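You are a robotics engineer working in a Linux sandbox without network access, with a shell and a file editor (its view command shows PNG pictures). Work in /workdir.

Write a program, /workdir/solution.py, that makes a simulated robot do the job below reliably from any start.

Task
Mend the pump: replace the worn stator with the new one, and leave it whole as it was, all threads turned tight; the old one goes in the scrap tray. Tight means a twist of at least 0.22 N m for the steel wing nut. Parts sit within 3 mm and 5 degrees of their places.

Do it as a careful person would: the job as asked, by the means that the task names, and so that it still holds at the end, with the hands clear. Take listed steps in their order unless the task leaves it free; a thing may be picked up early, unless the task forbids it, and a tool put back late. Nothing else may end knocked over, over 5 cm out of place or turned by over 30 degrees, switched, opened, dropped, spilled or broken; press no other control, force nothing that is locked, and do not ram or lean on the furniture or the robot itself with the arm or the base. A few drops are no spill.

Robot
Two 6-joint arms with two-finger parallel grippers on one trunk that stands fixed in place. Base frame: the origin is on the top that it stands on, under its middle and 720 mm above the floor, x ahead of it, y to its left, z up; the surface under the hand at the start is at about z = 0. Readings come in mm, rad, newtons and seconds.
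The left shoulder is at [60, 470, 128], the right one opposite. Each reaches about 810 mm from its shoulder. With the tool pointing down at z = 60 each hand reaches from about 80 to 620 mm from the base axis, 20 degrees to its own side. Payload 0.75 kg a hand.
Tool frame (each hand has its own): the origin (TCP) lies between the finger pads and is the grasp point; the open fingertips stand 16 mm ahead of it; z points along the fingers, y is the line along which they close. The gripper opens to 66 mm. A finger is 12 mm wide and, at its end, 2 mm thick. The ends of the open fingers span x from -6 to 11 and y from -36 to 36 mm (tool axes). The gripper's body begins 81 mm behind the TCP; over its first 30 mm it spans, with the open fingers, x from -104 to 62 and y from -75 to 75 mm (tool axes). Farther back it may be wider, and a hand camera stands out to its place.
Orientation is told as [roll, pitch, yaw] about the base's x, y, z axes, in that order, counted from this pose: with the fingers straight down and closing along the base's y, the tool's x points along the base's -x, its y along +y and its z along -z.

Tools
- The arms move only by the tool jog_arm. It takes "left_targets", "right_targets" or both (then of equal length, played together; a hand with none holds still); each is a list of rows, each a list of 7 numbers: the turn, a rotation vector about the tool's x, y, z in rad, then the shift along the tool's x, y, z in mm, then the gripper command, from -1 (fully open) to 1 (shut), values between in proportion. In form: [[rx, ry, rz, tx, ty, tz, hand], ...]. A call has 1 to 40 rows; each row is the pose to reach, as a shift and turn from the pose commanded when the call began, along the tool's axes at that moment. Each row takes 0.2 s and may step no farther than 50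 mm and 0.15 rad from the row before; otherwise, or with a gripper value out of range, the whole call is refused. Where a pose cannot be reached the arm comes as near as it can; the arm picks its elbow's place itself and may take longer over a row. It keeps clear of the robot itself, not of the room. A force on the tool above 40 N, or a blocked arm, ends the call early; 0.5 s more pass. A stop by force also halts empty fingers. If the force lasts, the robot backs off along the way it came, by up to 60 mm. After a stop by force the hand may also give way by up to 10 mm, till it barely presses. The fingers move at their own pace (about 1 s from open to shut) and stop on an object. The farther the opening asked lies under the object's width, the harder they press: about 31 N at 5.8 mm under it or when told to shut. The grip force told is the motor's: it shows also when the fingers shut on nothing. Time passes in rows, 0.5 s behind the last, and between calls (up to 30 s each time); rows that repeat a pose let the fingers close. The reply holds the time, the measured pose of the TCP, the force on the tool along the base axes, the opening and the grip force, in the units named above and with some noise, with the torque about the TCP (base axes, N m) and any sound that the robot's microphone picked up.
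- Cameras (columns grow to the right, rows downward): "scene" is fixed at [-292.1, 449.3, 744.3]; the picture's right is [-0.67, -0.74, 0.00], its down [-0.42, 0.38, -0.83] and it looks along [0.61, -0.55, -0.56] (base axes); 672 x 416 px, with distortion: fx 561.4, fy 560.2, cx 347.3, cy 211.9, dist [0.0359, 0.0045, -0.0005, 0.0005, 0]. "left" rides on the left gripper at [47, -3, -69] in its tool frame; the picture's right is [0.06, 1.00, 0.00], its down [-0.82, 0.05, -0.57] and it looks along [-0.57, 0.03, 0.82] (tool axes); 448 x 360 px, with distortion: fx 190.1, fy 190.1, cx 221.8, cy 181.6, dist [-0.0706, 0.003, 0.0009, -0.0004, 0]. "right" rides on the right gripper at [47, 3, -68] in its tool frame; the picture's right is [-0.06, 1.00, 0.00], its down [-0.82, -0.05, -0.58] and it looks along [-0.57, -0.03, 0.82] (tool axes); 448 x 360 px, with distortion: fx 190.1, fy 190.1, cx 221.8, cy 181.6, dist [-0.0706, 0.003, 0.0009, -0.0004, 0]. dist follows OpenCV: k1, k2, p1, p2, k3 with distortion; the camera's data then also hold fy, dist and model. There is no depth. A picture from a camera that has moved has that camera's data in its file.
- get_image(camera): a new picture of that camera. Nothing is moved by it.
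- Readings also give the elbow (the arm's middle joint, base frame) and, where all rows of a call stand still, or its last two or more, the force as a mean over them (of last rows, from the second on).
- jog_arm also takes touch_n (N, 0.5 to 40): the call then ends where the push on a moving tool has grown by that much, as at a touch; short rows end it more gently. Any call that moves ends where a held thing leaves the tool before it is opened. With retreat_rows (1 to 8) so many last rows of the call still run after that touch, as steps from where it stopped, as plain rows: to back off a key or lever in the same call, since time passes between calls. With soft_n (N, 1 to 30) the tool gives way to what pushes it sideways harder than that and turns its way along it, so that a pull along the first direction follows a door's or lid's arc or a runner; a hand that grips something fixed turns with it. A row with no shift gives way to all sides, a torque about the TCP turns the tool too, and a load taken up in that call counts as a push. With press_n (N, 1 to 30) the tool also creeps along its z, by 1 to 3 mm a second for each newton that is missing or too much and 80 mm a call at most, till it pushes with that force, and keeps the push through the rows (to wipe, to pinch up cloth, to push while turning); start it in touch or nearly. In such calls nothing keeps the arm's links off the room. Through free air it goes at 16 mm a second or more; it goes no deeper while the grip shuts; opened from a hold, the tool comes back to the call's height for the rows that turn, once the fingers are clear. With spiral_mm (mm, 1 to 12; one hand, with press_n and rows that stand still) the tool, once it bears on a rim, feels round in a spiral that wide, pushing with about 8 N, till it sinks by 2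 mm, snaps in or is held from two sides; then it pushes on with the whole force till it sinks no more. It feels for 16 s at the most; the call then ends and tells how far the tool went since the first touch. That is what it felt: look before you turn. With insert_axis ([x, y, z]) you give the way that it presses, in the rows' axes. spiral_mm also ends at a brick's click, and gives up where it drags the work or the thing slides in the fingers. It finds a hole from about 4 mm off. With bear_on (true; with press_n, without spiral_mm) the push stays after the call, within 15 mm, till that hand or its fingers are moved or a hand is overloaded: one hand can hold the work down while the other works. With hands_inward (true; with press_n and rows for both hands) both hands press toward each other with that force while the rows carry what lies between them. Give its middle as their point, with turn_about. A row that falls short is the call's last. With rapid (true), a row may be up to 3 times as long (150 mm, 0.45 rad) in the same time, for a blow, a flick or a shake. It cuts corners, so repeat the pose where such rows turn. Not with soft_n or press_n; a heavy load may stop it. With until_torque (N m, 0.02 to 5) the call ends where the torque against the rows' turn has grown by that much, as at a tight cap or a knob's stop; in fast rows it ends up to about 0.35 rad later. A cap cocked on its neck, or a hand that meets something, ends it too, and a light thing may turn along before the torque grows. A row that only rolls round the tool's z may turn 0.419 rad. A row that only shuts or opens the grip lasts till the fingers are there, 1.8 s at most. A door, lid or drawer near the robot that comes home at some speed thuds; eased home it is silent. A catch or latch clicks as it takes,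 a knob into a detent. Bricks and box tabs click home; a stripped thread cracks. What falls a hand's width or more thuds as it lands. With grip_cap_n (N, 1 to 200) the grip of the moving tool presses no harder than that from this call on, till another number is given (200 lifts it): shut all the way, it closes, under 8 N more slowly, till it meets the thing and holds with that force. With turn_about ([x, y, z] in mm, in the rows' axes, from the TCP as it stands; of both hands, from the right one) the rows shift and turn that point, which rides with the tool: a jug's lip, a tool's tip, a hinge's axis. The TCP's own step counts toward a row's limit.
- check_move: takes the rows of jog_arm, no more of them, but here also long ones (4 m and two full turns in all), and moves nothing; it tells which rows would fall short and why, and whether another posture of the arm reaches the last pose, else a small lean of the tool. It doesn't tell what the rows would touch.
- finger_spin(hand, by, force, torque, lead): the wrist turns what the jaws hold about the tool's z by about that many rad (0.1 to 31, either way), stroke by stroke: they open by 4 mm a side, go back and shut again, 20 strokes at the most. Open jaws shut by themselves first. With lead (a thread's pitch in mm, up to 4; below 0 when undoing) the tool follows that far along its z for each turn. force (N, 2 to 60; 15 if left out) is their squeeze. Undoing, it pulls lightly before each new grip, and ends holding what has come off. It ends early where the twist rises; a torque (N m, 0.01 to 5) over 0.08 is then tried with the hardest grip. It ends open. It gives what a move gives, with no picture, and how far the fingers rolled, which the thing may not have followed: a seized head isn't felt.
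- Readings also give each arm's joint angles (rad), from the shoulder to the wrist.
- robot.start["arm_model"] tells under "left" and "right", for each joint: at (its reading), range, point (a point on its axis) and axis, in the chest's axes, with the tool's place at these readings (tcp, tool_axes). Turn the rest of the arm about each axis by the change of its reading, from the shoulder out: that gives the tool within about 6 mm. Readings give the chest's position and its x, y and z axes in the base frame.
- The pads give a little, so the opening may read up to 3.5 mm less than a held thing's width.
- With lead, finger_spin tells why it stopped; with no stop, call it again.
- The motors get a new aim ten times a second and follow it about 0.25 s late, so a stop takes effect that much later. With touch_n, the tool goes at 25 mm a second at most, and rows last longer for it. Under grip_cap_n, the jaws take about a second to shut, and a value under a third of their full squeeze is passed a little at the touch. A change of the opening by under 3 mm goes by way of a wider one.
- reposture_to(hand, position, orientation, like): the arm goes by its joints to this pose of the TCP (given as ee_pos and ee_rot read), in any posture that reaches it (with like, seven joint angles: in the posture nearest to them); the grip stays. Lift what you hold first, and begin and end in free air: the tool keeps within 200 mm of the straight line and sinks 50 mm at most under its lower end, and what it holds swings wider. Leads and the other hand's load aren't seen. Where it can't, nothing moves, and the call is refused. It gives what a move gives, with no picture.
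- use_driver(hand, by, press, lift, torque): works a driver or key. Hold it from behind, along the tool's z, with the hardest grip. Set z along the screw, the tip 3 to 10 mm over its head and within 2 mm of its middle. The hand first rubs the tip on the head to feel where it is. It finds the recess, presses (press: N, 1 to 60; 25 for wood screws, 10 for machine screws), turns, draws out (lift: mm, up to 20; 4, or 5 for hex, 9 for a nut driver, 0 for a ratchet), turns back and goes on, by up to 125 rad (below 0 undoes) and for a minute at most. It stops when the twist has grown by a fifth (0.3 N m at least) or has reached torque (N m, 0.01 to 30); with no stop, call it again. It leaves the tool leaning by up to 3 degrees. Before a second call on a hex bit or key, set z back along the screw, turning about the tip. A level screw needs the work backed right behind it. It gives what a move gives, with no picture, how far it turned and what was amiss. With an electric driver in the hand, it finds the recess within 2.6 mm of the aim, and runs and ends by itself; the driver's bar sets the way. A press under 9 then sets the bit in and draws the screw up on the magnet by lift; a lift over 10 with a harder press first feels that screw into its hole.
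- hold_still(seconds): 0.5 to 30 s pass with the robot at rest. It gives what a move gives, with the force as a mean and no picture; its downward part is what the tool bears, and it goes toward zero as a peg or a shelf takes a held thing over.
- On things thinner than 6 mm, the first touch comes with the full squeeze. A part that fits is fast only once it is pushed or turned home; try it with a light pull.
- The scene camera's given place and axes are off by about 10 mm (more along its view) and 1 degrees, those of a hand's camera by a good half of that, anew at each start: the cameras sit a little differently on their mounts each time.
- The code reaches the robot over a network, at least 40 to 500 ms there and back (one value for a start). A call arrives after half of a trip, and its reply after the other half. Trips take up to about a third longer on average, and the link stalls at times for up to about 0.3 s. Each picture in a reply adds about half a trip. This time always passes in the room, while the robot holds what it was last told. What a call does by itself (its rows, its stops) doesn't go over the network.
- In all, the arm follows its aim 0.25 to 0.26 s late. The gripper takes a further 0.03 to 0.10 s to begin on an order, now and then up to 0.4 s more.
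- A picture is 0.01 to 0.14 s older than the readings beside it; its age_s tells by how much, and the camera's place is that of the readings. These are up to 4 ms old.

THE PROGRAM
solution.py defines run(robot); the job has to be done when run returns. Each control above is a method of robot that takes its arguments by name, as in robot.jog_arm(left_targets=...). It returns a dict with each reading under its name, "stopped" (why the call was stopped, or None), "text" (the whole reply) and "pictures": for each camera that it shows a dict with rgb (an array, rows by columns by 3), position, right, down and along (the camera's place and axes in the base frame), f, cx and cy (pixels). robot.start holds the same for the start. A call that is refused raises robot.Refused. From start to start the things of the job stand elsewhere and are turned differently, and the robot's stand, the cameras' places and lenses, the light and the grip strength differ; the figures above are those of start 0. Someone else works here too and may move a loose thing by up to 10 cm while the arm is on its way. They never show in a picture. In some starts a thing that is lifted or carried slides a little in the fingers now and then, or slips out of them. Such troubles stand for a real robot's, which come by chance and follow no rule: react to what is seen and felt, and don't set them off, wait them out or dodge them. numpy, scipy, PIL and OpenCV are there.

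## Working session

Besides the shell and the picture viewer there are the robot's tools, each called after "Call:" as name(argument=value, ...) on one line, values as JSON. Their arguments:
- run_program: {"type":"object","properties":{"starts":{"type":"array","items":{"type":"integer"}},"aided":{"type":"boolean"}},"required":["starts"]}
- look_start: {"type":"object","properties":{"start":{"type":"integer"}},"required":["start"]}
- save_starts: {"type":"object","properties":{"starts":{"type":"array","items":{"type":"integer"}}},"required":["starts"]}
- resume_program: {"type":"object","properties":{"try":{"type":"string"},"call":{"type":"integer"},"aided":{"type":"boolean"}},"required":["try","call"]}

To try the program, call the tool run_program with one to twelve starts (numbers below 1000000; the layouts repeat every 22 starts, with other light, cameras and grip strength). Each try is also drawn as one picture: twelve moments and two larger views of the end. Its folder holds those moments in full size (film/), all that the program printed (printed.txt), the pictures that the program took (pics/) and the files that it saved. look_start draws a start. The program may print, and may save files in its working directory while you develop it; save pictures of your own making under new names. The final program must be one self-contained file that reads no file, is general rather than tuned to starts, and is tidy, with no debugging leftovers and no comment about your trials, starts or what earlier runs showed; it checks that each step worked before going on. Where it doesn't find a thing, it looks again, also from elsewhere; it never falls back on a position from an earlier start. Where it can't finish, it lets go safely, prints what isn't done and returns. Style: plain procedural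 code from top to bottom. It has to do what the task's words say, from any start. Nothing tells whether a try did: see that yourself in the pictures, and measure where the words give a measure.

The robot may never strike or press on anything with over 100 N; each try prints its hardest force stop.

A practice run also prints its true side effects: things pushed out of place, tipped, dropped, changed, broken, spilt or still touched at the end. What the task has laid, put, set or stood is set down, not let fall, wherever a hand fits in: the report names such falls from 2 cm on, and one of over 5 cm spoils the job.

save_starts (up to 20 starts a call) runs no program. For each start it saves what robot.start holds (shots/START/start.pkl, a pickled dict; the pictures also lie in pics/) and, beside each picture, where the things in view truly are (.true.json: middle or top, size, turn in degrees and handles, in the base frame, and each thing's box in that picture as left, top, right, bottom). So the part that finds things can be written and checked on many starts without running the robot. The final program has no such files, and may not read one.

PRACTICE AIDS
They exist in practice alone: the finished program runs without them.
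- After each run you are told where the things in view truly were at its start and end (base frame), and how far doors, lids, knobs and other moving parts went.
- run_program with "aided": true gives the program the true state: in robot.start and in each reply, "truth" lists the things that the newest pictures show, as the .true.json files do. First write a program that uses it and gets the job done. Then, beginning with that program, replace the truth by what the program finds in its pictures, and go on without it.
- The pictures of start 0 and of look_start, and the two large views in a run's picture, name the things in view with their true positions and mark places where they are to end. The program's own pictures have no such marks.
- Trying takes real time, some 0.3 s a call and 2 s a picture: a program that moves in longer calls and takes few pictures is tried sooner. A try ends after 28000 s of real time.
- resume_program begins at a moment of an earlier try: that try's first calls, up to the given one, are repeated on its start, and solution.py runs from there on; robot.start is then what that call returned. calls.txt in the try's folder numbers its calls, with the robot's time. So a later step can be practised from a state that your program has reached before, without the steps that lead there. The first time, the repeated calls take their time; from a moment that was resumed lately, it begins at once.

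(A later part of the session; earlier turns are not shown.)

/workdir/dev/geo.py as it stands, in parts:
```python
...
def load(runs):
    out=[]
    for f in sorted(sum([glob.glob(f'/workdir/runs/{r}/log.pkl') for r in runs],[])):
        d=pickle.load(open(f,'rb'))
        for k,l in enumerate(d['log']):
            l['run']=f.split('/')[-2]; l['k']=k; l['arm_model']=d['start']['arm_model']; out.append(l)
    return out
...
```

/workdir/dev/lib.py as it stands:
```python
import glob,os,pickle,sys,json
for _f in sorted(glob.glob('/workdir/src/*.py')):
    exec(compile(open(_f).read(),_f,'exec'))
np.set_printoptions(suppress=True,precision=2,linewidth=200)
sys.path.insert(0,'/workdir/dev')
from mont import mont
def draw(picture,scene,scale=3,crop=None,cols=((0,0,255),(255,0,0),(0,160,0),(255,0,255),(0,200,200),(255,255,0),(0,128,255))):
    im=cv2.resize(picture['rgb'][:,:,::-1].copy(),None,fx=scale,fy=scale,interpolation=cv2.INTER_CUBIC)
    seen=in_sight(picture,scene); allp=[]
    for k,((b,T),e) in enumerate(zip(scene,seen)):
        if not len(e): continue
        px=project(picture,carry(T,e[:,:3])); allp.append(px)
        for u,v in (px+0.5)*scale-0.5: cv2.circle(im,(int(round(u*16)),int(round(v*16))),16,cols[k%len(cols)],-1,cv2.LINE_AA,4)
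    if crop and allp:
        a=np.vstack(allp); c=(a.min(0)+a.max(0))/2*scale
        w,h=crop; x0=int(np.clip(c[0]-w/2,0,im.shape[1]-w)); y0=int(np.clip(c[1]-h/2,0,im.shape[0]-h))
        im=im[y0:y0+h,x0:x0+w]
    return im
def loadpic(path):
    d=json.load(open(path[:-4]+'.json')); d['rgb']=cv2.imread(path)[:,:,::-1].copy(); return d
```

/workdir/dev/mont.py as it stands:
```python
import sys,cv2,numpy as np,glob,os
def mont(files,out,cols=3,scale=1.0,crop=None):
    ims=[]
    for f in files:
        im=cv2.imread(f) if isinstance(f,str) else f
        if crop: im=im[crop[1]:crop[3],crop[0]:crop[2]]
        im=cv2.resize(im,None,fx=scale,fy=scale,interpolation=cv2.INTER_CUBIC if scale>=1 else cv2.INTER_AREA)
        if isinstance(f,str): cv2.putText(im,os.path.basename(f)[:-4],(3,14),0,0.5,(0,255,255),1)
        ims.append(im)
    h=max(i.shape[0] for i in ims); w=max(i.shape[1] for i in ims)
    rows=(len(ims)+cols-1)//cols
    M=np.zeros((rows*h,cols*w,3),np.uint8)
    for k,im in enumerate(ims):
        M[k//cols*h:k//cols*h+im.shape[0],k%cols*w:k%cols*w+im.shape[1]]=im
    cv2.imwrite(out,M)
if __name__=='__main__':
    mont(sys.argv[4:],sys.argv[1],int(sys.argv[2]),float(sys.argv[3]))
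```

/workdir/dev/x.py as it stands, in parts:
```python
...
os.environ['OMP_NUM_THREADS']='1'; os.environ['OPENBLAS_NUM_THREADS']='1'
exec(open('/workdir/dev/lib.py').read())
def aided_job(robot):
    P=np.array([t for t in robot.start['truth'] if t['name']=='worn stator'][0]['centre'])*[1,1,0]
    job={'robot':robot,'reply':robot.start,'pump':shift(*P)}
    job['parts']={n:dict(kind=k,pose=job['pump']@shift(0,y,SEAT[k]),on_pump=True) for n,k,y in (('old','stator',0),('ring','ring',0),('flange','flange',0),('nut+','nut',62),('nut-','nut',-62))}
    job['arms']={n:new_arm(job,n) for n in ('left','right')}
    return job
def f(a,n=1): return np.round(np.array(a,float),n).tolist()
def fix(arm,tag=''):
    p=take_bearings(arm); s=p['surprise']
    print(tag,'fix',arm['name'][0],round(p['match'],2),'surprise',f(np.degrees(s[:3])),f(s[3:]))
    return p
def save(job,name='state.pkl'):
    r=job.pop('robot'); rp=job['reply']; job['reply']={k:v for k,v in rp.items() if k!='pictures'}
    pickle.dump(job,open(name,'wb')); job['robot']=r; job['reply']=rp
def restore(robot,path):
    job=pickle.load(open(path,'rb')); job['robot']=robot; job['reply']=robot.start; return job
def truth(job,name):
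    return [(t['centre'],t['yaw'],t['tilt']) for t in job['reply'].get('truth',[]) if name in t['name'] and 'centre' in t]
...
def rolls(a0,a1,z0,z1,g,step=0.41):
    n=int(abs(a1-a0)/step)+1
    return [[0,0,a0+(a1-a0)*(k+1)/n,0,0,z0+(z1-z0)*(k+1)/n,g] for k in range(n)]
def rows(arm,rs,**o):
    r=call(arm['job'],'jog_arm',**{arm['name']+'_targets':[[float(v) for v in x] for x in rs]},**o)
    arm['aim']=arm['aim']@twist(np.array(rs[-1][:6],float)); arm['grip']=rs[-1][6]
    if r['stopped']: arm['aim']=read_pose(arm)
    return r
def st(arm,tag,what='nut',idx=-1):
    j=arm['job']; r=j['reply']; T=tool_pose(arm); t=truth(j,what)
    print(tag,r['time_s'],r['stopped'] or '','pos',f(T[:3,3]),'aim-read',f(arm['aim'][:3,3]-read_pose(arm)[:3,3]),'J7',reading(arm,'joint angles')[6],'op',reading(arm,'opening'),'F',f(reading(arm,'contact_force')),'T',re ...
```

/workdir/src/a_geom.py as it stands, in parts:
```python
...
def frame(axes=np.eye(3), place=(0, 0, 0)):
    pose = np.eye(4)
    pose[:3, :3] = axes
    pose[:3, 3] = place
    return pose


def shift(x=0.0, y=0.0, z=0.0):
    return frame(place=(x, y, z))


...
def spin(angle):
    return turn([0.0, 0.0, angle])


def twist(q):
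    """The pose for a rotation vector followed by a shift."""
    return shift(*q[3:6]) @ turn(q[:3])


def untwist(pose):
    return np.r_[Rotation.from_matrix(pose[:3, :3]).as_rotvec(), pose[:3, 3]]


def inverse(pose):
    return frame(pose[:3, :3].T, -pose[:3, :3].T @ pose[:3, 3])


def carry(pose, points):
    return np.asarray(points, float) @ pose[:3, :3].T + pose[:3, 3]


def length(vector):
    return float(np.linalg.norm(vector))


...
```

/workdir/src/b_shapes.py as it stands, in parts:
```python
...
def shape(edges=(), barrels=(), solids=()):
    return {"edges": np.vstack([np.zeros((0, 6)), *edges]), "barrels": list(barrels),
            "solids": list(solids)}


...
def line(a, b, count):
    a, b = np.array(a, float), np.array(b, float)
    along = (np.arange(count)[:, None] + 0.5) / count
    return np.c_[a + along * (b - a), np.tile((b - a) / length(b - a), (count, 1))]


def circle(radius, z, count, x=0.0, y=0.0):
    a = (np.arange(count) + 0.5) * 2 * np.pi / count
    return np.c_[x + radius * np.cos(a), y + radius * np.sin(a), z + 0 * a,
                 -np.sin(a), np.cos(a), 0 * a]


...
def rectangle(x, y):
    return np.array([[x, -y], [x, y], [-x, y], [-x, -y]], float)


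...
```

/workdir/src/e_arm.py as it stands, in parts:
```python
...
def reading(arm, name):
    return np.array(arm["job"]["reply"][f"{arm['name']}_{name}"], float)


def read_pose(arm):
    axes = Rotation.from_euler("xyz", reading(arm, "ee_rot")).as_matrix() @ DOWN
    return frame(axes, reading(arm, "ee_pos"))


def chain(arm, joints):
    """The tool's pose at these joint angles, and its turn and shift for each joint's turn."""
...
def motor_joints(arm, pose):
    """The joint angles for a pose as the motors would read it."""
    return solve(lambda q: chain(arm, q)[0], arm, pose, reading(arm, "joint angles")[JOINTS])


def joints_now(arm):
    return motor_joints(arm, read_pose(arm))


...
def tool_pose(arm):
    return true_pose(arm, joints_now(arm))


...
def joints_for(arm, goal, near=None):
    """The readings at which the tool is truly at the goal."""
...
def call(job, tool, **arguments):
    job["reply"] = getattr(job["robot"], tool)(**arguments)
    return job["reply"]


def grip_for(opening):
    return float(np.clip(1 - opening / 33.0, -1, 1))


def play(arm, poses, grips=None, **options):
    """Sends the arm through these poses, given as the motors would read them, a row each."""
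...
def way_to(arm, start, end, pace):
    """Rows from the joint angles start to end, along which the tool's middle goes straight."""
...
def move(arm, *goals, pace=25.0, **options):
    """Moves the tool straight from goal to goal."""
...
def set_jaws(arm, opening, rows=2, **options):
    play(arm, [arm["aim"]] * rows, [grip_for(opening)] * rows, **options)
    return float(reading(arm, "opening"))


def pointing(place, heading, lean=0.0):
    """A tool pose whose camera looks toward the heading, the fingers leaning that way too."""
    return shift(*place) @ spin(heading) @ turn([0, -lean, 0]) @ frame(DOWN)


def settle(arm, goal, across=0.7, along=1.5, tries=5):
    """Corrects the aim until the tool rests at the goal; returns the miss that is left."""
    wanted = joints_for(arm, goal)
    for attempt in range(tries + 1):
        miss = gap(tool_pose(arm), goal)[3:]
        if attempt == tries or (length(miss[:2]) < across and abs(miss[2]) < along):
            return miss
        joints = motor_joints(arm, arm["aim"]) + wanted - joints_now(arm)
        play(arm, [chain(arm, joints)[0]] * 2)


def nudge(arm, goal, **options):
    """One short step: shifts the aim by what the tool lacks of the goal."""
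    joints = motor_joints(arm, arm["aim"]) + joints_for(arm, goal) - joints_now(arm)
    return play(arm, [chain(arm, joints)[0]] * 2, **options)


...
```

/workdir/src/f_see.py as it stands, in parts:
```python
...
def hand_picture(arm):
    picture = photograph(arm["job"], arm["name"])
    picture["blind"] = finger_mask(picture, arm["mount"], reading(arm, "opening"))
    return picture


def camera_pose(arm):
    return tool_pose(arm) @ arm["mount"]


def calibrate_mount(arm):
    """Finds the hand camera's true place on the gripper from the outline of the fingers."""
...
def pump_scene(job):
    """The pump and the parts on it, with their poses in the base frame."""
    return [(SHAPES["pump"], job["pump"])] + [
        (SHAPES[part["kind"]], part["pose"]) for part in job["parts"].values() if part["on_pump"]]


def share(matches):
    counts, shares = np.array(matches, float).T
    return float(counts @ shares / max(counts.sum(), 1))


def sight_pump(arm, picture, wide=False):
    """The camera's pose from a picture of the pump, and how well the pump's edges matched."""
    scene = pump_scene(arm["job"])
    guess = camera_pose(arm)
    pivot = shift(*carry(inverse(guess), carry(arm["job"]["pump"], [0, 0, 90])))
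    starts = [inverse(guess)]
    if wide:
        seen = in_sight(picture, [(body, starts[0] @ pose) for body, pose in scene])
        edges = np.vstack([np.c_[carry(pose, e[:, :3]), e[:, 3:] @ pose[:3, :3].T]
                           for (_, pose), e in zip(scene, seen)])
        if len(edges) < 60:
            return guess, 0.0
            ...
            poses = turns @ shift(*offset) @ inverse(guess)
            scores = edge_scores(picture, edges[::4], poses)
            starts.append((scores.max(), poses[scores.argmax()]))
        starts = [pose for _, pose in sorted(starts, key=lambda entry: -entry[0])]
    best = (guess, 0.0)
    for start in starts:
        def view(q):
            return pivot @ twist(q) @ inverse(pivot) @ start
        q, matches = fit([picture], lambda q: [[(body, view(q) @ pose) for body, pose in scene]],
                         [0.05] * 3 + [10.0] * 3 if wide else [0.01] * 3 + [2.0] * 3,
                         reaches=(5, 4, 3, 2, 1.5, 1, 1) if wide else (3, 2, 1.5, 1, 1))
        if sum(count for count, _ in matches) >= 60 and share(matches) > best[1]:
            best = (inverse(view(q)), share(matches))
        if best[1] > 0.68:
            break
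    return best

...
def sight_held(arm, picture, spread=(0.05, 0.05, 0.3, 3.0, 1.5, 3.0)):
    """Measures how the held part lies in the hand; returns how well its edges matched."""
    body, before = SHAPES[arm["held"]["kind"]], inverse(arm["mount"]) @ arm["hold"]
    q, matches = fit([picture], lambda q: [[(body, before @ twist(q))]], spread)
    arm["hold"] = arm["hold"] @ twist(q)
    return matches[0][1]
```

View /tmp/m.png

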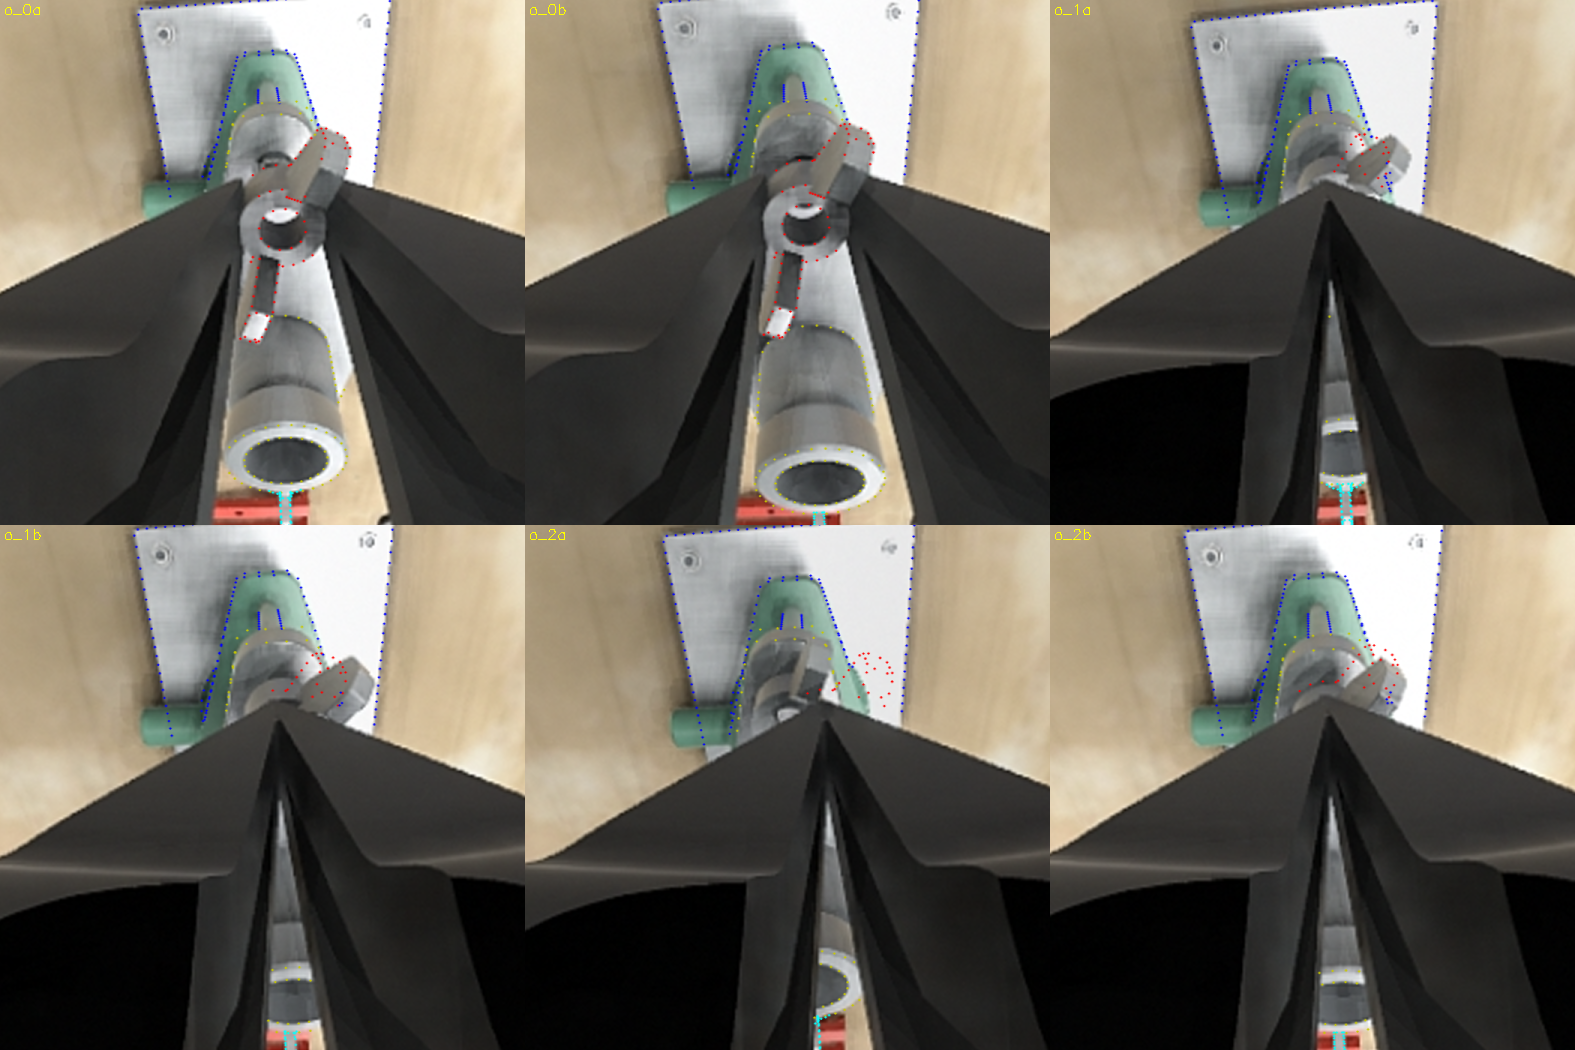

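```bash
cd /workdir
cat > solution.py <<'E'
exec(open('/workdir/dev/x.py').read())
def run(robot):
    job=restore(robot,'/workdir/runs/013_start0/state.pkl'); P=job['pump'][:3,3]
    L,R=job['arms']['left'],job['arms']['right']
    N=P+[0,-62,0]
    nut=job['parts']['nut-']; nut['on_pump']=False; R['held']=nut
    R['hold']=inverse(tool_pose(R))@shift(276,-64,151.7)@spin(np.radians(-72+90))
    def look(tag):
        p=fix(R); m=sight_held(R,p); print('   hold',round(m,2),f(R['hold'][:3,3]),f(np.degrees(untwist(frame(DOWN)@R['hold'])[:3])),'nut at',f((tool_pose(R)@R['hold'])[:3,3]),truth(job,'nut')[-1])
    def goal(d,z):
        T=pointing([0,0,0],np.pi/2); return shift(*(N+[d[0],d[1],z]-carry(T,R['hold'][:3,3])))@T
    def s2(tag): 
        r=job['reply']; print(tag,r['stopped'] or '','nut',f((tool_pose(R)@R['hold'])[:3,3]-N),'lag',f(R['aim'][:3,3]-read_pose(R)[:3,3]),'op',reading(R,'opening'),'F',f(reading(R,'contact_force')),'T',reading(R,'wrist_torque')[2],truth(job,'nut')[-1])
    for t,d in enumerate([(1.2,0),(0,-2),(2.8,0),(0,3.5),(-3,-3)]):
        print('---',d)
        move(R,goal(d,165)); look(f'{t}a')
        nudge(R,goal(d,159)); nudge(R,goal(d,155)); settle(R,goal(d,154),0.5,2.0,6); s2('above')
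        for k in range(4):
            rows(R,[[0,0,0,0,0,3,1],[0,0,0,0,0,6,1]]); s2(' down')
            if reading(R,'contact_force')[2]>8: break
        rows(R,rolls(0,3.2,0,0.6,1)); s2(' on')
        if job['reply']['stopped']: break
        up=(read_pose(R)[2,3]-R['aim'][2,3])+14
        rows(R,[[0,0,0,0,0,-up,1]]*3); s2(' pull')
        if reading(R,'contact_force')[2]<-7:
            rows(R,[[0,0,0,0,0,8,1]]+rolls(0,-3.9,8,7,1)); s2(' undo'); rows(R,[[0,0,0,0,0,-8,1]]*3); s2(' undone')
            if reading(R,'contact_force')[2]<-7: break
        if reading(R,'opening')<8: break
    save(job)
E
```

```text
(no output)
```

Call:
resume_program(try="013_start0", call=79, aided=true)

```text
start 0: the program ran to its end; ended at 240 s after 76 calls; force stops 0; side effects: pump nut is still touched; picture: runs/015_start0/film.png
truly, at the start (base frame, mm): new stator middle [370.0, 200.0, 36.0], turned -101.0 degrees; pump seal ring middle [277.0, 0.0, 122.0], turned -90.0 degrees; pump outlet flange middle [277.0, 0.0, 153.0], turned -90.0 degrees; steel wing nut middle [277.0, 62.0, 151.0], turned -90.0 degrees; steel wing nut middle [277.0, -62.0, 151.0], turned -90.0 degrees; worn stator middle [277.0, 0.0, 80.0], turned -90.0 degrees; scrap tray top [219.0, -249.0, 4.0], turned -120.0 degrees; scrap tray middle [219.0, -249.0, 20.0], turned -120.0 degrees; mould yoke middle [325.0, 369.0, 9.0], turned -90.0 degrees
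truly, at the end (base frame, mm): new stator middle [370.0, 200.0, 36.0], turned -101.0 degrees; pump seal ring middle [277.0, 0.0, 122.0], turned -90.0 degrees; pump outlet flange middle [277.0, 0.0, 154.0], turned -90.0 degrees; steel wing nut middle [277.0, 62.0, 151.0], turned -90.0 degrees; steel wing nut middle [275.0, -65.0, 166.0], turned -73.0 degrees; worn stator middle [277.0, 0.0, 80.0], turned -90.0 degrees; scrap tray top [219.0, -249.0, 4.0], turned -120.0 degrees; scrap tray middle [219.0, -249.0, 20.0], turned -120.0 degrees; mould yoke middle [325.0, 369.0, 9.0], turned -90.0 degrees; mould yoke middle [325.0, 425.0, 9.0], turned -90.0 degrees; mould partition middle [242.0, 487.0, 29.0], turned -90.0 degrees; mould partition middle [328.0, 487.0, 29.0], turned -90.0 degrees; mould partition middle [242.0, 529.0, 29.0], turned -90.0 degrees; mould partition middle [328.0, 529.0, 29.0], turned -90.0 degrees; mould partition middle [242.0, 571.0, 29.0], turned -90.0 degrees; mould partition middle [328.0, 571.0, 29.0], turned -90.0 degrees
0, -112.5] nut at [277.6, -63.3, 164.5] ([278.0, -64.0, 177.0], -112.0, 1)
above  nut [2.3, -1.3, 151.2] lag [1.3, 0.4, 7.6] op 13.9 F [-0.3, -1.1, -0.1] T -0.04 ([280.0, -64.0, 163.0], -113.0, 1)
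 down  nut [3.4, 0.3, 150.6] lag [0.5, -0.9, 2.2] op 13.9 F [0.3, 1.4, 3.4] T -0.02 ([281.0, -62.0, 163.0], -113.0, 0)
 down  nut [3.6, 0.7, 150.6] lag [0.6, -0.9, -3.9] op 13.9 F [-0.7, -0.5, 8.1] T 0.01 ([281.0, -62.0, 163.0], -113.0, 0)
 on  nut [7.1, 2.9, 151.2] lag [-2.9, -0.7, -4.9] op 13.9 F [1.1, 0.2, 4.4] T 0.04 ([284.0, -59.0, 163.0], 65.0, 2)
 pull  nut [5.1, -0.9, 161.2] lag [-1.7, 2.2, 4.1] op 13.9 F [-0.9, -2.3, -1.5] T 0.04 ([282.0, -63.0, 173.0], 65.0, 0)
--- (0, 3.5)
 fix r 0.74 surprise [0.0, 0.0, -0.0] [-0.3, -0.2, 0.1]
   hold 0.77 [1.3, -0.0, 20.6] [0.2, -0.2, -112.4] nut at [277.8, -60.9, 163.6] ([278.0, -61.0, 176.0], -113.0, 1)
above  nut [-0.2, 2.9, 152.3] lag [-1.5, 0.2, -0.9] op 13.9 F [0.4, 0.7, 0.5] T 0.01 ([277.0, -59.0, 164.0], -112.0, 1)
 down  nut [0.1, 3.4, 150.5] lag [-1.6, 0.0, -5.0] op 13.9 F [-0.1, 0.3, 8.9] T 0.01 ([277.0, -59.0, 162.0], -112.0, 1)
 on  nut [2.3, 6.1, 150.9] lag [-3.5, -0.4, -5.9] op 13.9 F [1.3, 0.2, 5.1] T 0.03 ([279.0, -56.0, 163.0], 65.0, 1)
 pull  nut [-0.3, 2.4, 160.6] lag [-1.5, 2.5, 4.4] op 13.9 F [-0.7, -2.3, -1.2] T 0.07 ([277.0, -59.0, 172.0], 64.0, 0)
--- (-3, -3)
 fix r 0.76 surprise [-0.1, -0.0, -0.1] [0.2, 0.4, -0.2]
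   hold 0.8 [1.3, -0.1, 20.6] [-0.2, -0.4, -112.3] nut at [274.3, -63.7, 157.6] ([274.0, -64.0, 170.0], -112.0, 1)
above  nut [-2.3, -3.8, 155.8] lag [-1.8, 2.8, -0.3] op 13.9 F [-0.9, -2.4, -1.2] T -0.07 ([275.0, -66.0, 168.0], -113.0, 1)
 down  nut [-0.6, -0.4, 154.2] lag [-3.1, -0.2, -4.8] op 13.9 F [-0.9, 0.3, 0.7] T -0.02 ([276.0, -63.0, 166.0], -113.0, 1)
 down  nut [-0.5, -0.0, 148.6] lag [-3.1, -0.3, -5.2] op 14.1 F [-0.7, 0.4, 1.5] T -0.04 ([277.0, -62.0, 161.0], -113.0, 1)
 down  nut [0.3, 0.0, 146.7] lag [-3.6, -0.1, -9.4] op 14.0 F [0.6, -0.1, 11.8] T -0.03 ([277.0, -62.0, 159.0], -113.0, 0)
 on  nut [-0.0, 0.5, 145.8] lag [-3.5, 1.4, -8.8] op 14.0 F [-0.4, -2.7, 11.1] T 0.05 ([277.0, -62.0, 158.0], 65.0, 0)
 pull  nut [-0.3, -0.0, 146.5] lag [-4.0, 0.8, 13.5] op 14.0 F [4.0, 3.4, -15.4] T 0.04 ([277.0, -62.0, 158.0], 65.0, 0)
 undo  nut [-0.5, 0.1, 147.6] lag [-2.8, -0.7, 5.2] op 13.9 F [1.9, 3.4, -2.6] T -0.03 ([277.0, -62.0, 159.0], -73.0, 0)
 undone  nut [-2.3, -3.2, 154.0] lag [-1.5, 2.0, 6.9] op 13.9 F [-0.2, -1.8, -1.1] T -0.02 ([275.0, -65.0, 166.0], -73.0, 1)
```

```bash
cd /workdir; cat runs/015*/printed.txt | head -40
```

```text
--- (1.2, 0)
 fix r 0.73 surprise [0.0, 0.0, 0.0] [0.3, -0.1, -0.2]
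   hold 0.8 [1.6, -0.0, 20.9] [-0.3, 0.1, -114.1] nut at [276.1, -62.7, 163.0] ([276.0, -63.0, 175.0], -113.0, 0)
above  nut [3.0, -0.1, 154.4] lag [-2.7, 1.3, 4.1] op 14.0 F [0.0, -0.1, -0.5] T -0.01 ([280.0, -62.0, 166.0], -114.0, 1)
 down  nut [3.8, 1.7, 152.6] lag [-3.2, -0.1, -0.2] op 14.0 F [0.2, 1.2, 0.8] T 0.02 ([281.0, -61.0, 164.0], -114.0, 1)
 down  nut [3.9, 2.1, 150.8] lag [-3.0, -0.2, -4.4] op 14.0 F [-0.1, 0.1, 6.5] T -0.02 ([280.0, -60.0, 163.0], -114.0, 1)
 down  nut [4.1, 2.7, 150.6] lag [-2.9, -0.3, -10.3] op 14.0 F [-0.9, -0.3, 11.5] T -0.03 ([281.0, -60.0, 163.0], -113.0, 1)
 on  nut [6.3, 5.6, 150.6] lag [-5.3, -0.4, -10.9] op 14.0 F [1.0, -0.1, 7.4] T 0.06 ([283.0, -57.0, 163.0], 66.0, 4)
 pull  nut [1.1, 0.3, 161.9] lag [-1.4, 3.5, 2.9] op 14.0 F [-1.1, -2.2, -1.4] T 0.0 ([279.0, -62.0, 174.0], 65.0, 2)
--- (0, -2)
 fix r 0.77 surprise [0.0, 0.0, 0.0] [-0.1, -0.3, -0.3]
   hold 0.79 [1.6, -0.1, 20.5] [-2.0, 0.4, -112.2] nut at [276.2, -65.0, 164.4] ([276.0, -65.0, 176.0], -112.0, 2)
above  nut [0.5, -2.0, 153.2] lag [-1.8, -0.2, 4.3] op 14.0 F [0.4, 2.4, -0.1] T -0.06 ([277.0, -64.0, 165.0], -112.0, 2)
 down  nut [0.8, -1.3, 149.9] lag [-1.8, -0.6, 1.5] op 13.9 F [1.3, 1.9, 1.1] T -0.04 ([278.0, -63.0, 162.0], -112.0, 2)
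 down  nut [0.3, -0.1, 147.2] lag [-1.1, -1.5, -1.8] op 13.9 F [0.7, 2.1, 6.3] T -0.06 ([277.0, -62.0, 159.0], -112.0, 0)
 down  nut [0.3, 0.0, 147.1] lag [-0.9, -1.2, -7.8] op 14.0 F [0.4, 0.6, 10.4] T -0.02 ([277.0, -62.0, 159.0], -112.0, 0)
 on  nut [-0.5, -0.2, 146.2] lag [-0.4, 1.8, -7.3] op 14.0 F [-2.9, -3.3, 10.0] T 0.09 ([277.0, -62.0, 158.0], 65.0, 0)
 pull  nut [-0.7, -0.4, 146.6] lag [-1.1, 0.9, 13.8] op 13.9 F [2.8, 2.8, -14.2] T 0.09 ([277.0, -62.0, 158.0], 65.0, 0)
 undo  nut [-0.2, -0.2, 147.3] lag [-0.1, -1.3, 5.9] op 13.9 F [0.1, 1.3, -1.4] T -0.03 ([277.0, -62.0, 159.0], -73.0, 0)
 undone  nut [-0.8, -3.2, 153.6] lag [0.2, 1.3, 7.7] op 13.9 F [-0.9, -1.2, -2.3] T -0.03 ([276.0, -65.0, 166.0], -72.0, 1)
--- (2.8, 0)
 fix r 0.77 surprise [0.0, -0.1, 0.0] [-0.2, 0.2, 0.1]
   hold 0.8 [1.4, -0.1, 20.5] [-0.2, -0.0, -112.5] nut at [277.6, -63.3, 164.5] ([278.0, -64.0, 177.0], -112.0, 1)
above  nut [2.3, -1.3, 151.2] lag [1.3, 0.4, 7.6] op 13.9 F [-0.3, -1.1, -0.1] T -0.04 ([280.0, -64.0, 163.0], -113.0, 1)
 down  nut [3.4, 0.3, 150.6] lag [0.5, -0.9, 2.2] op 13.9 F [0.3, 1.4, 3.4] T -0.02 ([281.0, -62.0, 163.0], -113.0, 0)
 down  nut [3.6, 0.7, 150.6] lag [0.6, -0.9, -3.9] op 13.9 F [-0.7, -0.5, 8.1] T 0.01 ([281.0, -62.0, 163.0], -113.0, 0)
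 on  nut [7.1, 2.9, 151.2] lag [-2.9, -0.7, -4.9] op 13.9 F [1.1, 0.2, 4.4] T 0.04 ([284.0, -59.0, 163.0], 65.0, 2)
 pull  nut [5.1, -0.9, 161.2] lag [-1.7, 2.2, 4.1] op 13.9 F [-0.9, -2.3, -1.5] T 0.04 ([282.0, -63.0, 173.0], 65.0, 0)
--- (0, 3.5)
 fix r 0.74 surprise [0.0, 0.0, -0.0] [-0.3, -0.2, 0.1]
   hold 0.77 [1.3, -0.0, 20.6] [0.2, -0.2, -112.4] nut at [277.8, -60.9, 163.6] ([278.0, -61.0, 176.0], -113.0, 1)
above  nut [-0.2, 2.9, 152.3] lag [-1.5, 0.2, -0.9] op 13.9 F [0.4, 0.7, 0.5] T 0.01 ([277.0, -59.0, 164.0], -112.0, 1)
 down  nut [0.1, 3.4, 150.5] lag [-1.6, 0.0, -5.0] op 13.9 F [-0.1, 0.3, 8.9] T 0.01 ([277.0, -59.0, 162.0], -112.0, 1)
 on  nut [2.3, 6.1, 150.9] lag [-3.5, -0.4, -5.9] op 13.9 F [1.3, 0.2, 5.1] T 0.03 ([279.0, -56.0, 163.0], 65.0, 1)
 pull  nut [-0.3, 2.4, 160.6] lag [-1.5, 2.5, 4.4] op 13.9 F [-0.7, -2.3, -1.2] T 0.07 ([277.0, -59.0, 172.0], 64.0, 0)
--- (-3, -3)
 fix r 0.76 surprise [-0.1, -0.0, -0.1] [0.2, 0.4, -0.2]
   hold 0.8 [1.3, -0.1, 20.6] [-0.2, -0.4, -112.3] nut at [274.3, -63.7, 157.6] ([274.0, -64.0, 170.0], -112.0, 1)
above  nut [-2.3, -3.8, 155.8] lag [-1.8, 2.8, -0.3] op 13.9 F [-0.9, -2.4, -1.2] T -0.07 ([275.0, -66.0, 168.0], -113.0, 1)
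 down  nut [-0.6, -0.4, 154.2] lag [-3.1, -0.2, -4.8] op 13.9 F [-0.9, 0.3, 0.7] T -0.02 ([276.0, -63.0, 166.0], -113.0, 1)
```

```bash
cd /workdir
cat > /tmp/lay.py <<'E'
exec(open('/workdir/dev/lib.py').read())
ims=[]
for s in range(22):
    T={}
    for fn in glob.glob(f'/workdir/shots/{s}/pics/*.true.json'):
        d=json.load(open(fn))
        for t in (d if isinstance(d,list) else d['things']):
            if 'centre' in t or 'middle' in t: T[t['name'],tuple(t.get('centre',t.get('middle')))]=t
    im=np.full((400,300,3),255,np.uint8)
    P=lambda p:(int((p[0]+50)/2.4),int((480-p[1])/2.4))
    for (n,c),t in T.items():
        sz=t['size']; R=spin(np.radians(t['yaw'] if 'yaw' in t else t['turn']))
        pts=carry(shift(*c)@R,np.c_[rectangle(sz[0]/2,sz[1]/2),np.zeros(4)])
        cv2.polylines(im,[np.array([P(p) for p in pts])],True,(255,0,0) if 'tray' in n else (0,160,200) if 'new' in n else (0,0,0))
        if 'worn' in n: cv2.polylines(im,[np.array([P(p+c[:2]) for p in rectangle(60,95)])],True,(0,160,0))
    cv2.circle(im,P((0,0)),19,(0,0,0)); cv2.line(im,P((150,-300)),P((150,300)),(200,200,200)); cv2.line(im,P((420,-300)),P((420,300)),(200,200,200))
    for y in (-470,470): cv2.circle(im,P((60,y)),int(560/2.4),(200,200,255))
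    cv2.putText(im,str(s),(5,20),0,0.6,(0,0,0)); cv2.rectangle(im,(0,0),(299,399),(0,0,0)); ims.append(im)
ims+=[ims[0]*0]*2
cv2.imwrite('/tmp/m.png',np.vstack([np.hstack(ims[i:i+6]) for i in range(0,24,6)]))
E
python3 /tmp/lay.py
```

```text
(no output)
```

View /tmp/m.png

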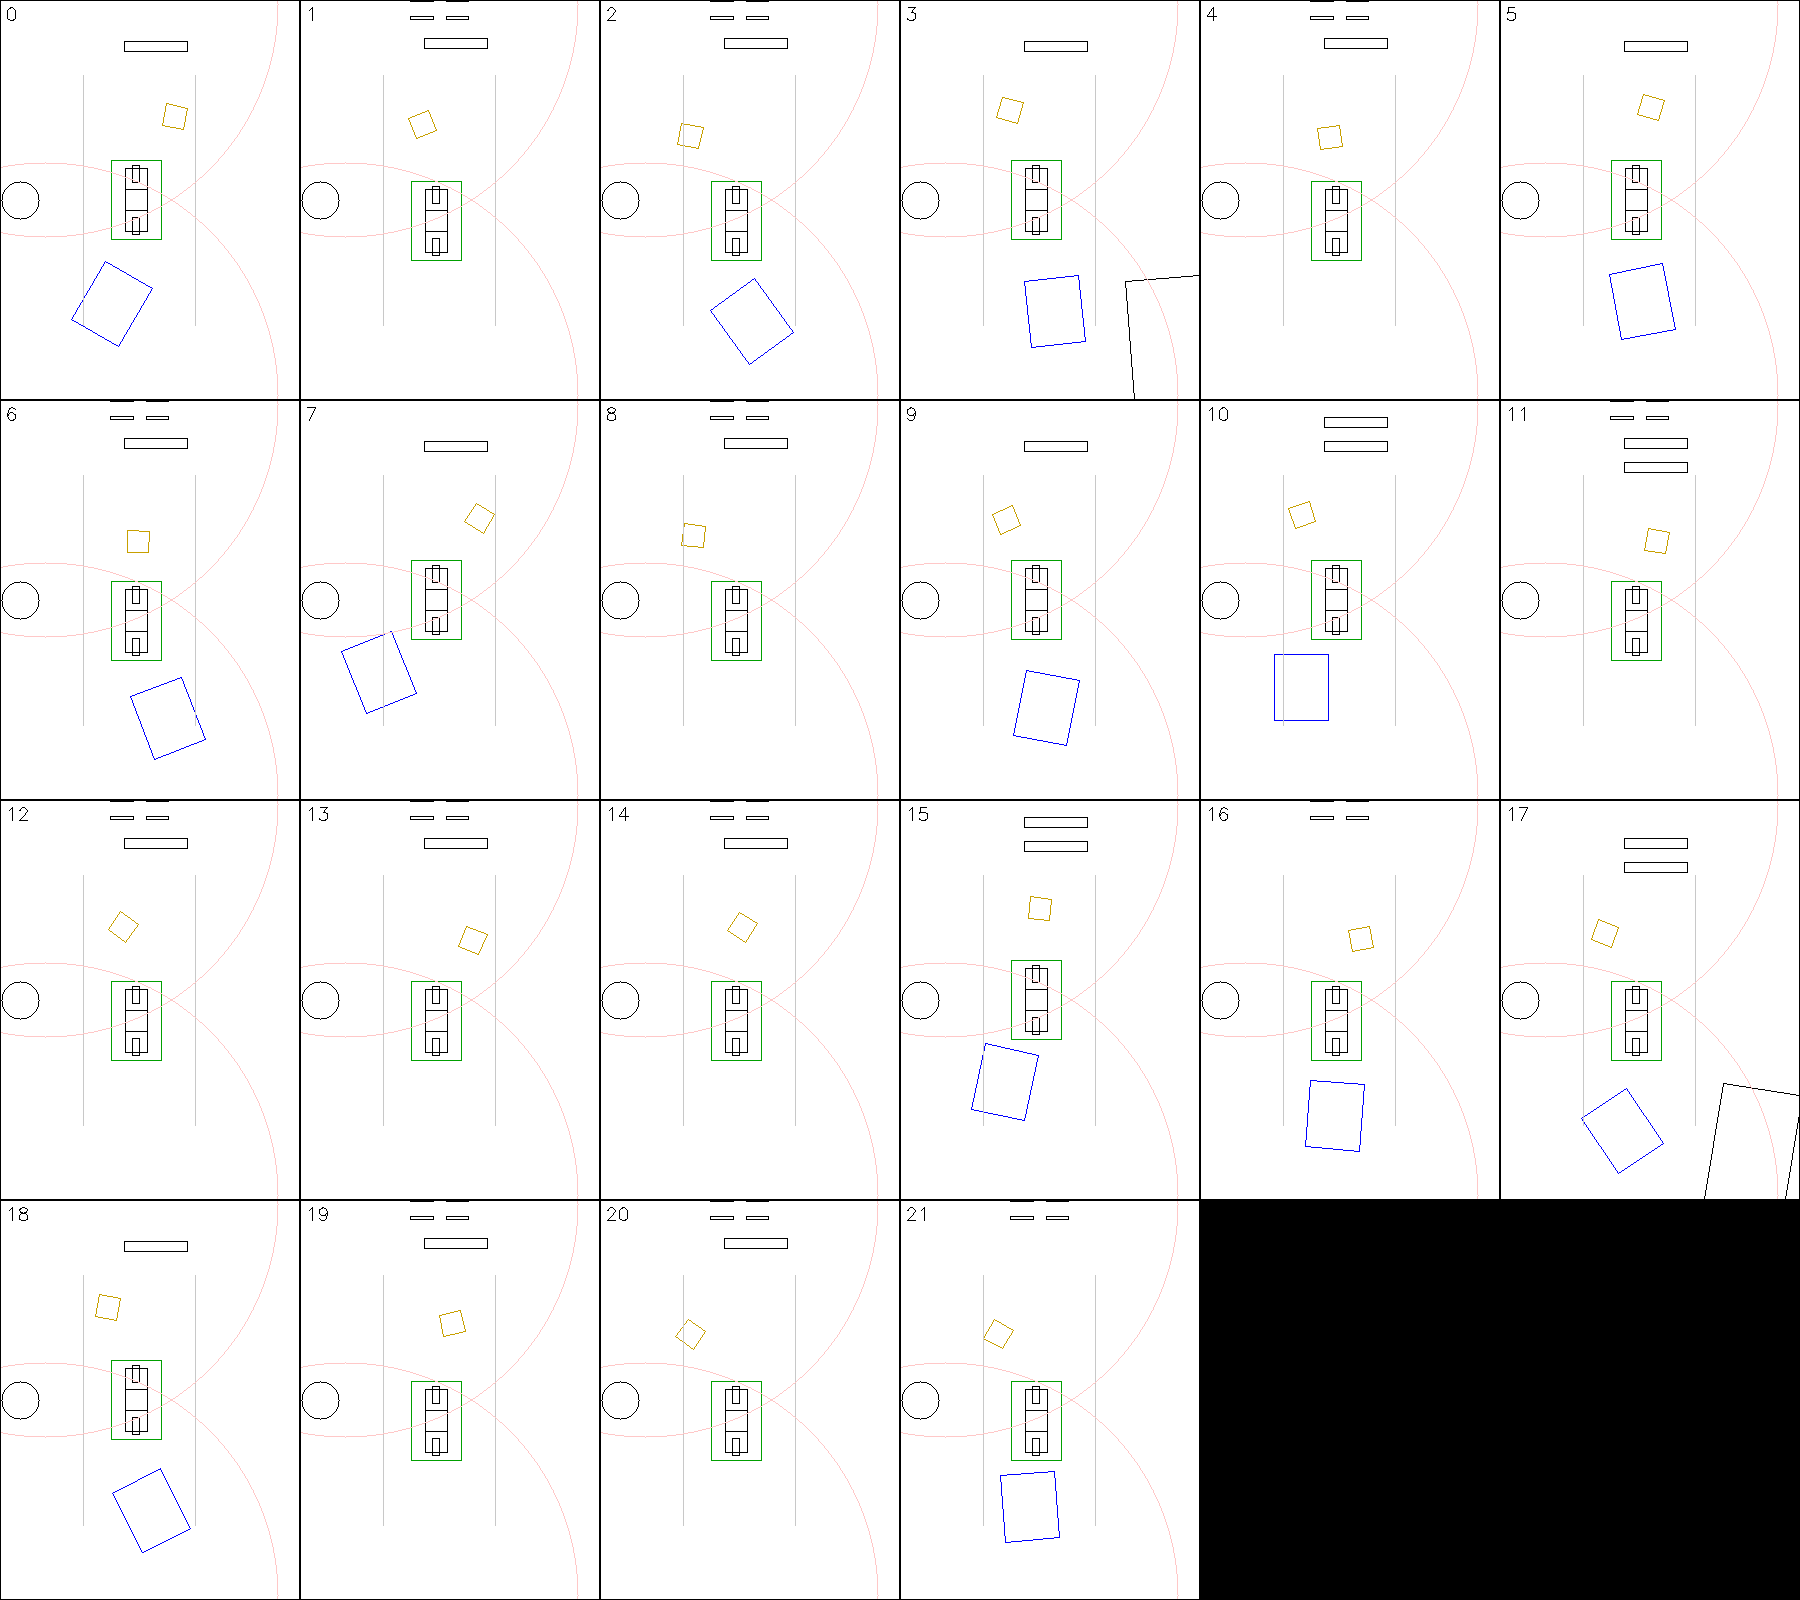

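View /workdir/runs/015_start0/film.png

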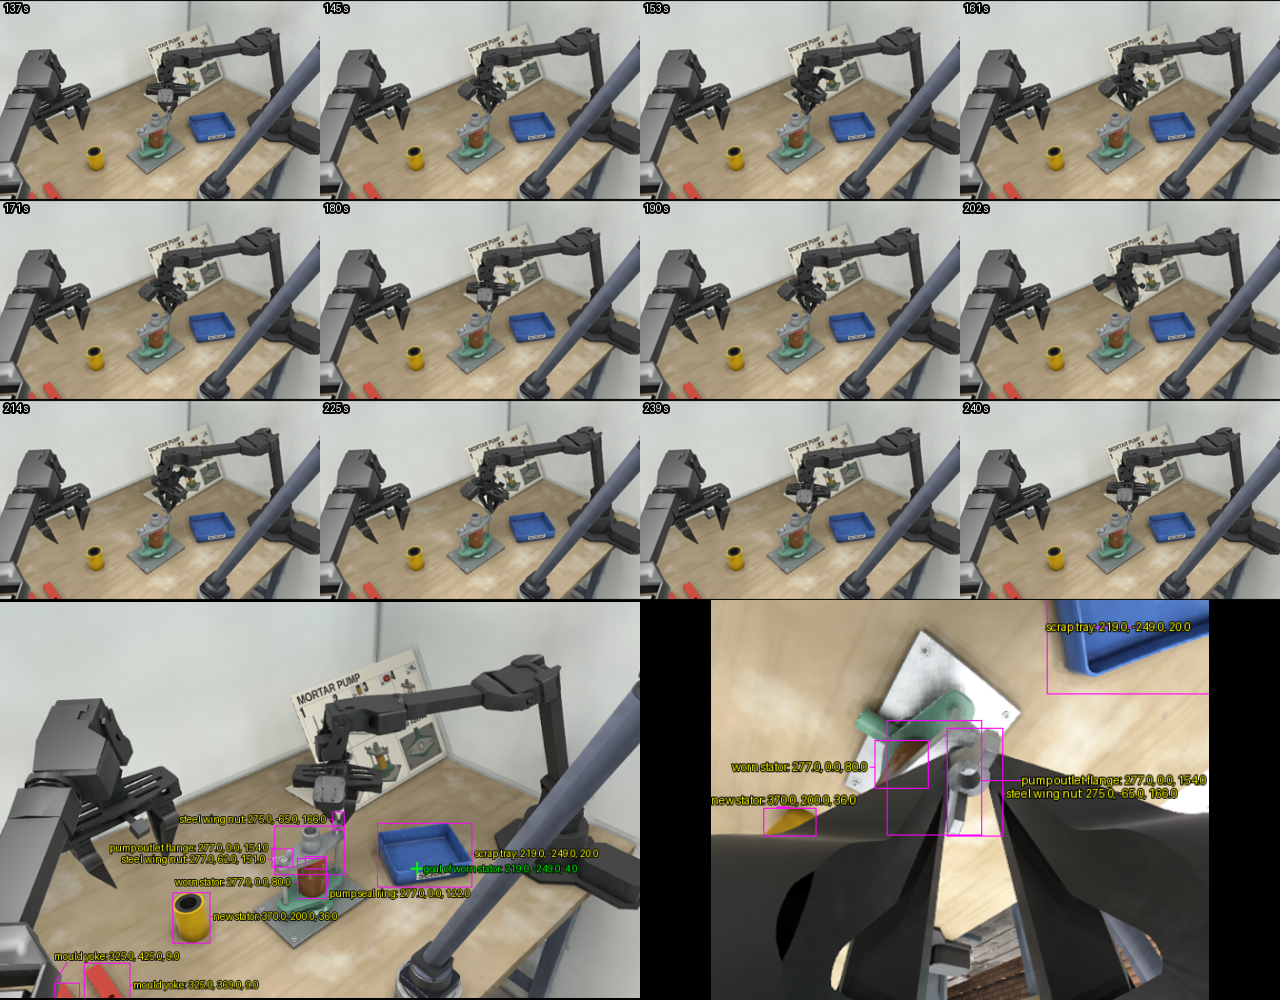

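```bash
cd /workdir && python3 - <<'E'
s=open('src/e_arm.py').read()
s=s[:s.index('def settle')]
s+='''def nudge(arm, goal):
    """One short step: shifts the aim by what the joints lack of the goal."""
    wanted = joints_for(arm, goal)
    aim = chain(arm, motor_joints(arm, arm["aim"]) + wanted - joints_now(arm))[0]
    middle = chain(arm, wanted)[0][:3, 3]
    aim[:3, 3] = middle + np.clip(aim[:3, 3] - middle, [-9, -9, -30], [9, 9, 30])
    return play(arm, way_to(arm, motor_joints(arm, arm["aim"]), motor_joints(arm, aim), 25.0) + [aim])


def miss_of(arm, goal):
    """How far the tool is beside the goal and above it."""
    offset = tool_pose(arm)[:3, 3] - goal[:3, 3]
    return length(offset[:2]), offset[2]


def push(arm):
    return float(reading(arm, "contact_force")[2])


def lower(arm, goal, step=5.0, limit=9.0):
    """Comes down on the goal in short steps, each making up for the miss of the last.

    Ends early where something bears the hand with more than limit. Returns the height left."""
    for _ in range(40):
        above = miss_of(arm, goal)[1]
        if above < 1.0:
            break
        stopped = nudge(arm, shift(z=max(above - max(step, above - 12), 0)) @ goal)
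        if stopped or (push(arm) > limit and miss_of(arm, goal)[1] > above - 1):
            break
    return miss_of(arm, goal)[1]


def settle(arm, goal, beside=1.2, above=1.5, tries=6):
    """Corrects the aim until the tool rests at the goal."""
    for _ in range(tries):
        miss = miss_of(arm, goal)
        if miss[0] < beside and abs(miss[1]) < above:
            break
        nudge(arm, goal)


def wrist(arm):
    """How far the aim is rolled about the fingers from the middle of the wrist's range."""
    return float(motor_joints(arm, arm["aim"])[5] * np.sign(arm["axes"][5] @ arm["tool"][:3, 2]))


def roll(arm, marks, pace=0.41, **options):
    """Rolls the hand through marks: (wrist angle, advance along the fingers, opening)."""
    start, rows, last = wrist(arm), [], (0.0, 0.0)
    for angle, advance, opening in marks:
        count = int(abs(angle - start - last[0]) / pace) + 1
        steps = np.linspace(last, (angle - start, advance), count + 1)[1:]
        rows += [[0.0, 0.0, float(a), 0.0, 0.0, float(z), grip_for(opening)] for a, z in steps]
        last = steps[-1]
    reply = call(arm["job"], "jog_arm", **{arm["name"] + "_targets": rows}, **options)
    arm["aim"], arm["grip"] = arm["aim"] @ twist(np.array(rows[-1][:6])), rows[-1][6]
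    if reply["stopped"]:
        arm["aim"] = read_pose(arm)
    return reply["stopped"]
'''
open('src/e_arm.py','w').write(s)

s=open('src/f_see.py').read()
s=s.replace('''    scene = pump_scene(arm["job"])
    guess = camera_pose(arm)''','''    scene, screen = pump_scene(arm["job"]), held_screen(arm)
    guess = camera_pose(arm)''')
s=s.replace("[[(body, view(q) @ pose) for body, pose in scene]],","[[(body, view(q) @ pose) for body, pose in scene] + screen],")
s=s.replace('''def share(matches)''','''def held_screen(arm):
    """The held part as something that only hides, in the camera's frame."""
    if arm["held"] is None:
        return []
    return [(shape(solids=SHAPES[arm["held"]["kind"]]["solids"]), inverse(arm["mount"]) @ arm["hold"])]


def share(matches)''')
open('src/f_see.py','w').write(s)
E
cat > src/g_work.py <<'E'
# ---------------------------------------------------------------- handling
PITCH = 1.25
GRIP_HEIGHT = {"nut": 3.5, "ring": 4.5, "stator": 54.0, "flange": 24.0}
APPROACH = {"nut": 32.0, "ring": 66.0, "stator": 66.0, "flange": 48.0}
WIDTH = {"nut": 14.3, "ring": 50.0, "stator": 50.0, "flange": 30.0}


def opening_of(arm):
    return float(reading(arm, "opening"))


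def grasp_pose(kind, pose, heading, lean=0.0):
    ahead = 0.0 if kind == "nut" else FINGERTIP[0]
    return pointing(carry(pose, [0, 0, GRIP_HEIGHT[kind]]), heading, lean) @ shift(-ahead, 0, -FINGERTIP[2])


def holds(arm, kind):
    return abs(opening_of(arm) - WIDTH[kind]) < 4


def grip(arm, part, goal):
    set_jaws(arm, APPROACH[part["kind"]], rows=1)
    lower(arm, goal)
    settle(arm, goal)
    set_jaws(arm, 0, rows=1)
    return holds(arm, part["kind"])


def take(arm, part):
    arm["held"], arm["hold"] = part, inverse(tool_pose(arm)) @ part["pose"]
    part["on_pump"] = False


def unscrew(arm, nut):
    rod = nut["pose"][:3, 3].copy()
    turned, start = 0.0, wrist(arm)
    roll(arm, [(-2.2, 0, 0)])
    turned = start + 2.2
    for stroke in range(20):
        height = SEAT["nut"] + turned / (2 * np.pi) * PITCH
        sink = np.clip(tool_pose(arm)[2, 3] - FINGERTIP[2] - GRIP_HEIGHT["nut"] - height, -1.5, 1.5) * 0.5
        back = np.pi - 2.2
        last = height > ROD_TOP - 5
        roll(arm, [(-2.2, 0, 46), (back, sink, 46), (back, sink, 46), (back, sink, 46), (back, sink, 0),
                   (-2.9 if last else -2.2, sink - PITCH / 2, 0)])
        turned += np.pi
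        st(arm,f'stroke{stroke}')
        if last:
            before = tool_pose(arm)[2, 3]
            roll(arm, [(-2.9, -14, 0)] * 3)
            st(arm,'  pull')
            if tool_pose(arm)[2, 3] > before + 2:
                return True
            roll(arm, [(-2.9, 14, 0), (-2.2, 14, 0)])
E
cat > solution.py <<'E'
exec(open('/workdir/dev/x.py').read())
def look(A,tag=''):
    p=hand_picture(A)
    if A['held'] is not None:
        m=sight_held(A,p); print(tag,'   hold',round(m,2),f(A['hold'][:3,3]),f(np.degrees(untwist(frame(DOWN)@A['hold'])[:3])))
    return fix(A,tag)
def run(robot):
    job=aided_job(robot); P=job['pump'][:3,3]
    L,R=job['arms']['left'],job['arms']['right']
    move(L,pointing([260,300,300],0))
    for A,name,s in ((R,'nut-',-1),(L,'nut+',1)):
        print('mount',calibrate_mount(A))
        nut=job['parts'][name]; N=P+[0,62*s,0]; h=-s*np.pi/2
        G=grasp_pose('nut',nut['pose'],h)
        for T in (pointing(N+[-30,40*s,270],h*0.5),pointing(N+[-10,20*s,230],h*0.8),shift(z=32)@G):
            move(A,T); fix(A)
        print('grip',grip(A,nut,G),miss_of(A,G)); st(A,'gripped')
        print(unscrew(A,nut))
        nut['pose']=shift(*tool_pose(A)[:2,3],tool_pose(A)[2,3]-22)@spin(0); A['held']=nut; nut['on_pump']=False
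        A['hold']=shift(0,0,22)@frame(DOWN)@spin(-np.pi/2-0.4)
        move(A,shift(z=25)@tool_pose(A),pointing(N+[-40,0,205],h)); look(A)
        spot=np.array([150,P[1]+100*s,0])
        def at(z): 
            T=pointing([0,0,0],h); return shift(*(spot+[0,0,z]-carry(T,A['hold'][:3,3])))@T
        move(A,at(180),at(100)); look(A); move(A,at(25)); look(A)
        print('left above',lower(A,at(-6)),push(A)); st(A,'down')
        nut['pose']=tool_pose(A)@A['hold']; print(f(nut['pose'][:3,3]))
        set_jaws(A,32,rows=1); A['held']=None
        move(A,shift(z=30)@tool_pose(A)); fix(A); print(truth(job,'nut'))
        move(A,shift(z=200)@tool_pose(A),pointing([220,300*s,280],0))
        save(job,f'state_{name}.pkl')
E
```

```text
(no output)
```

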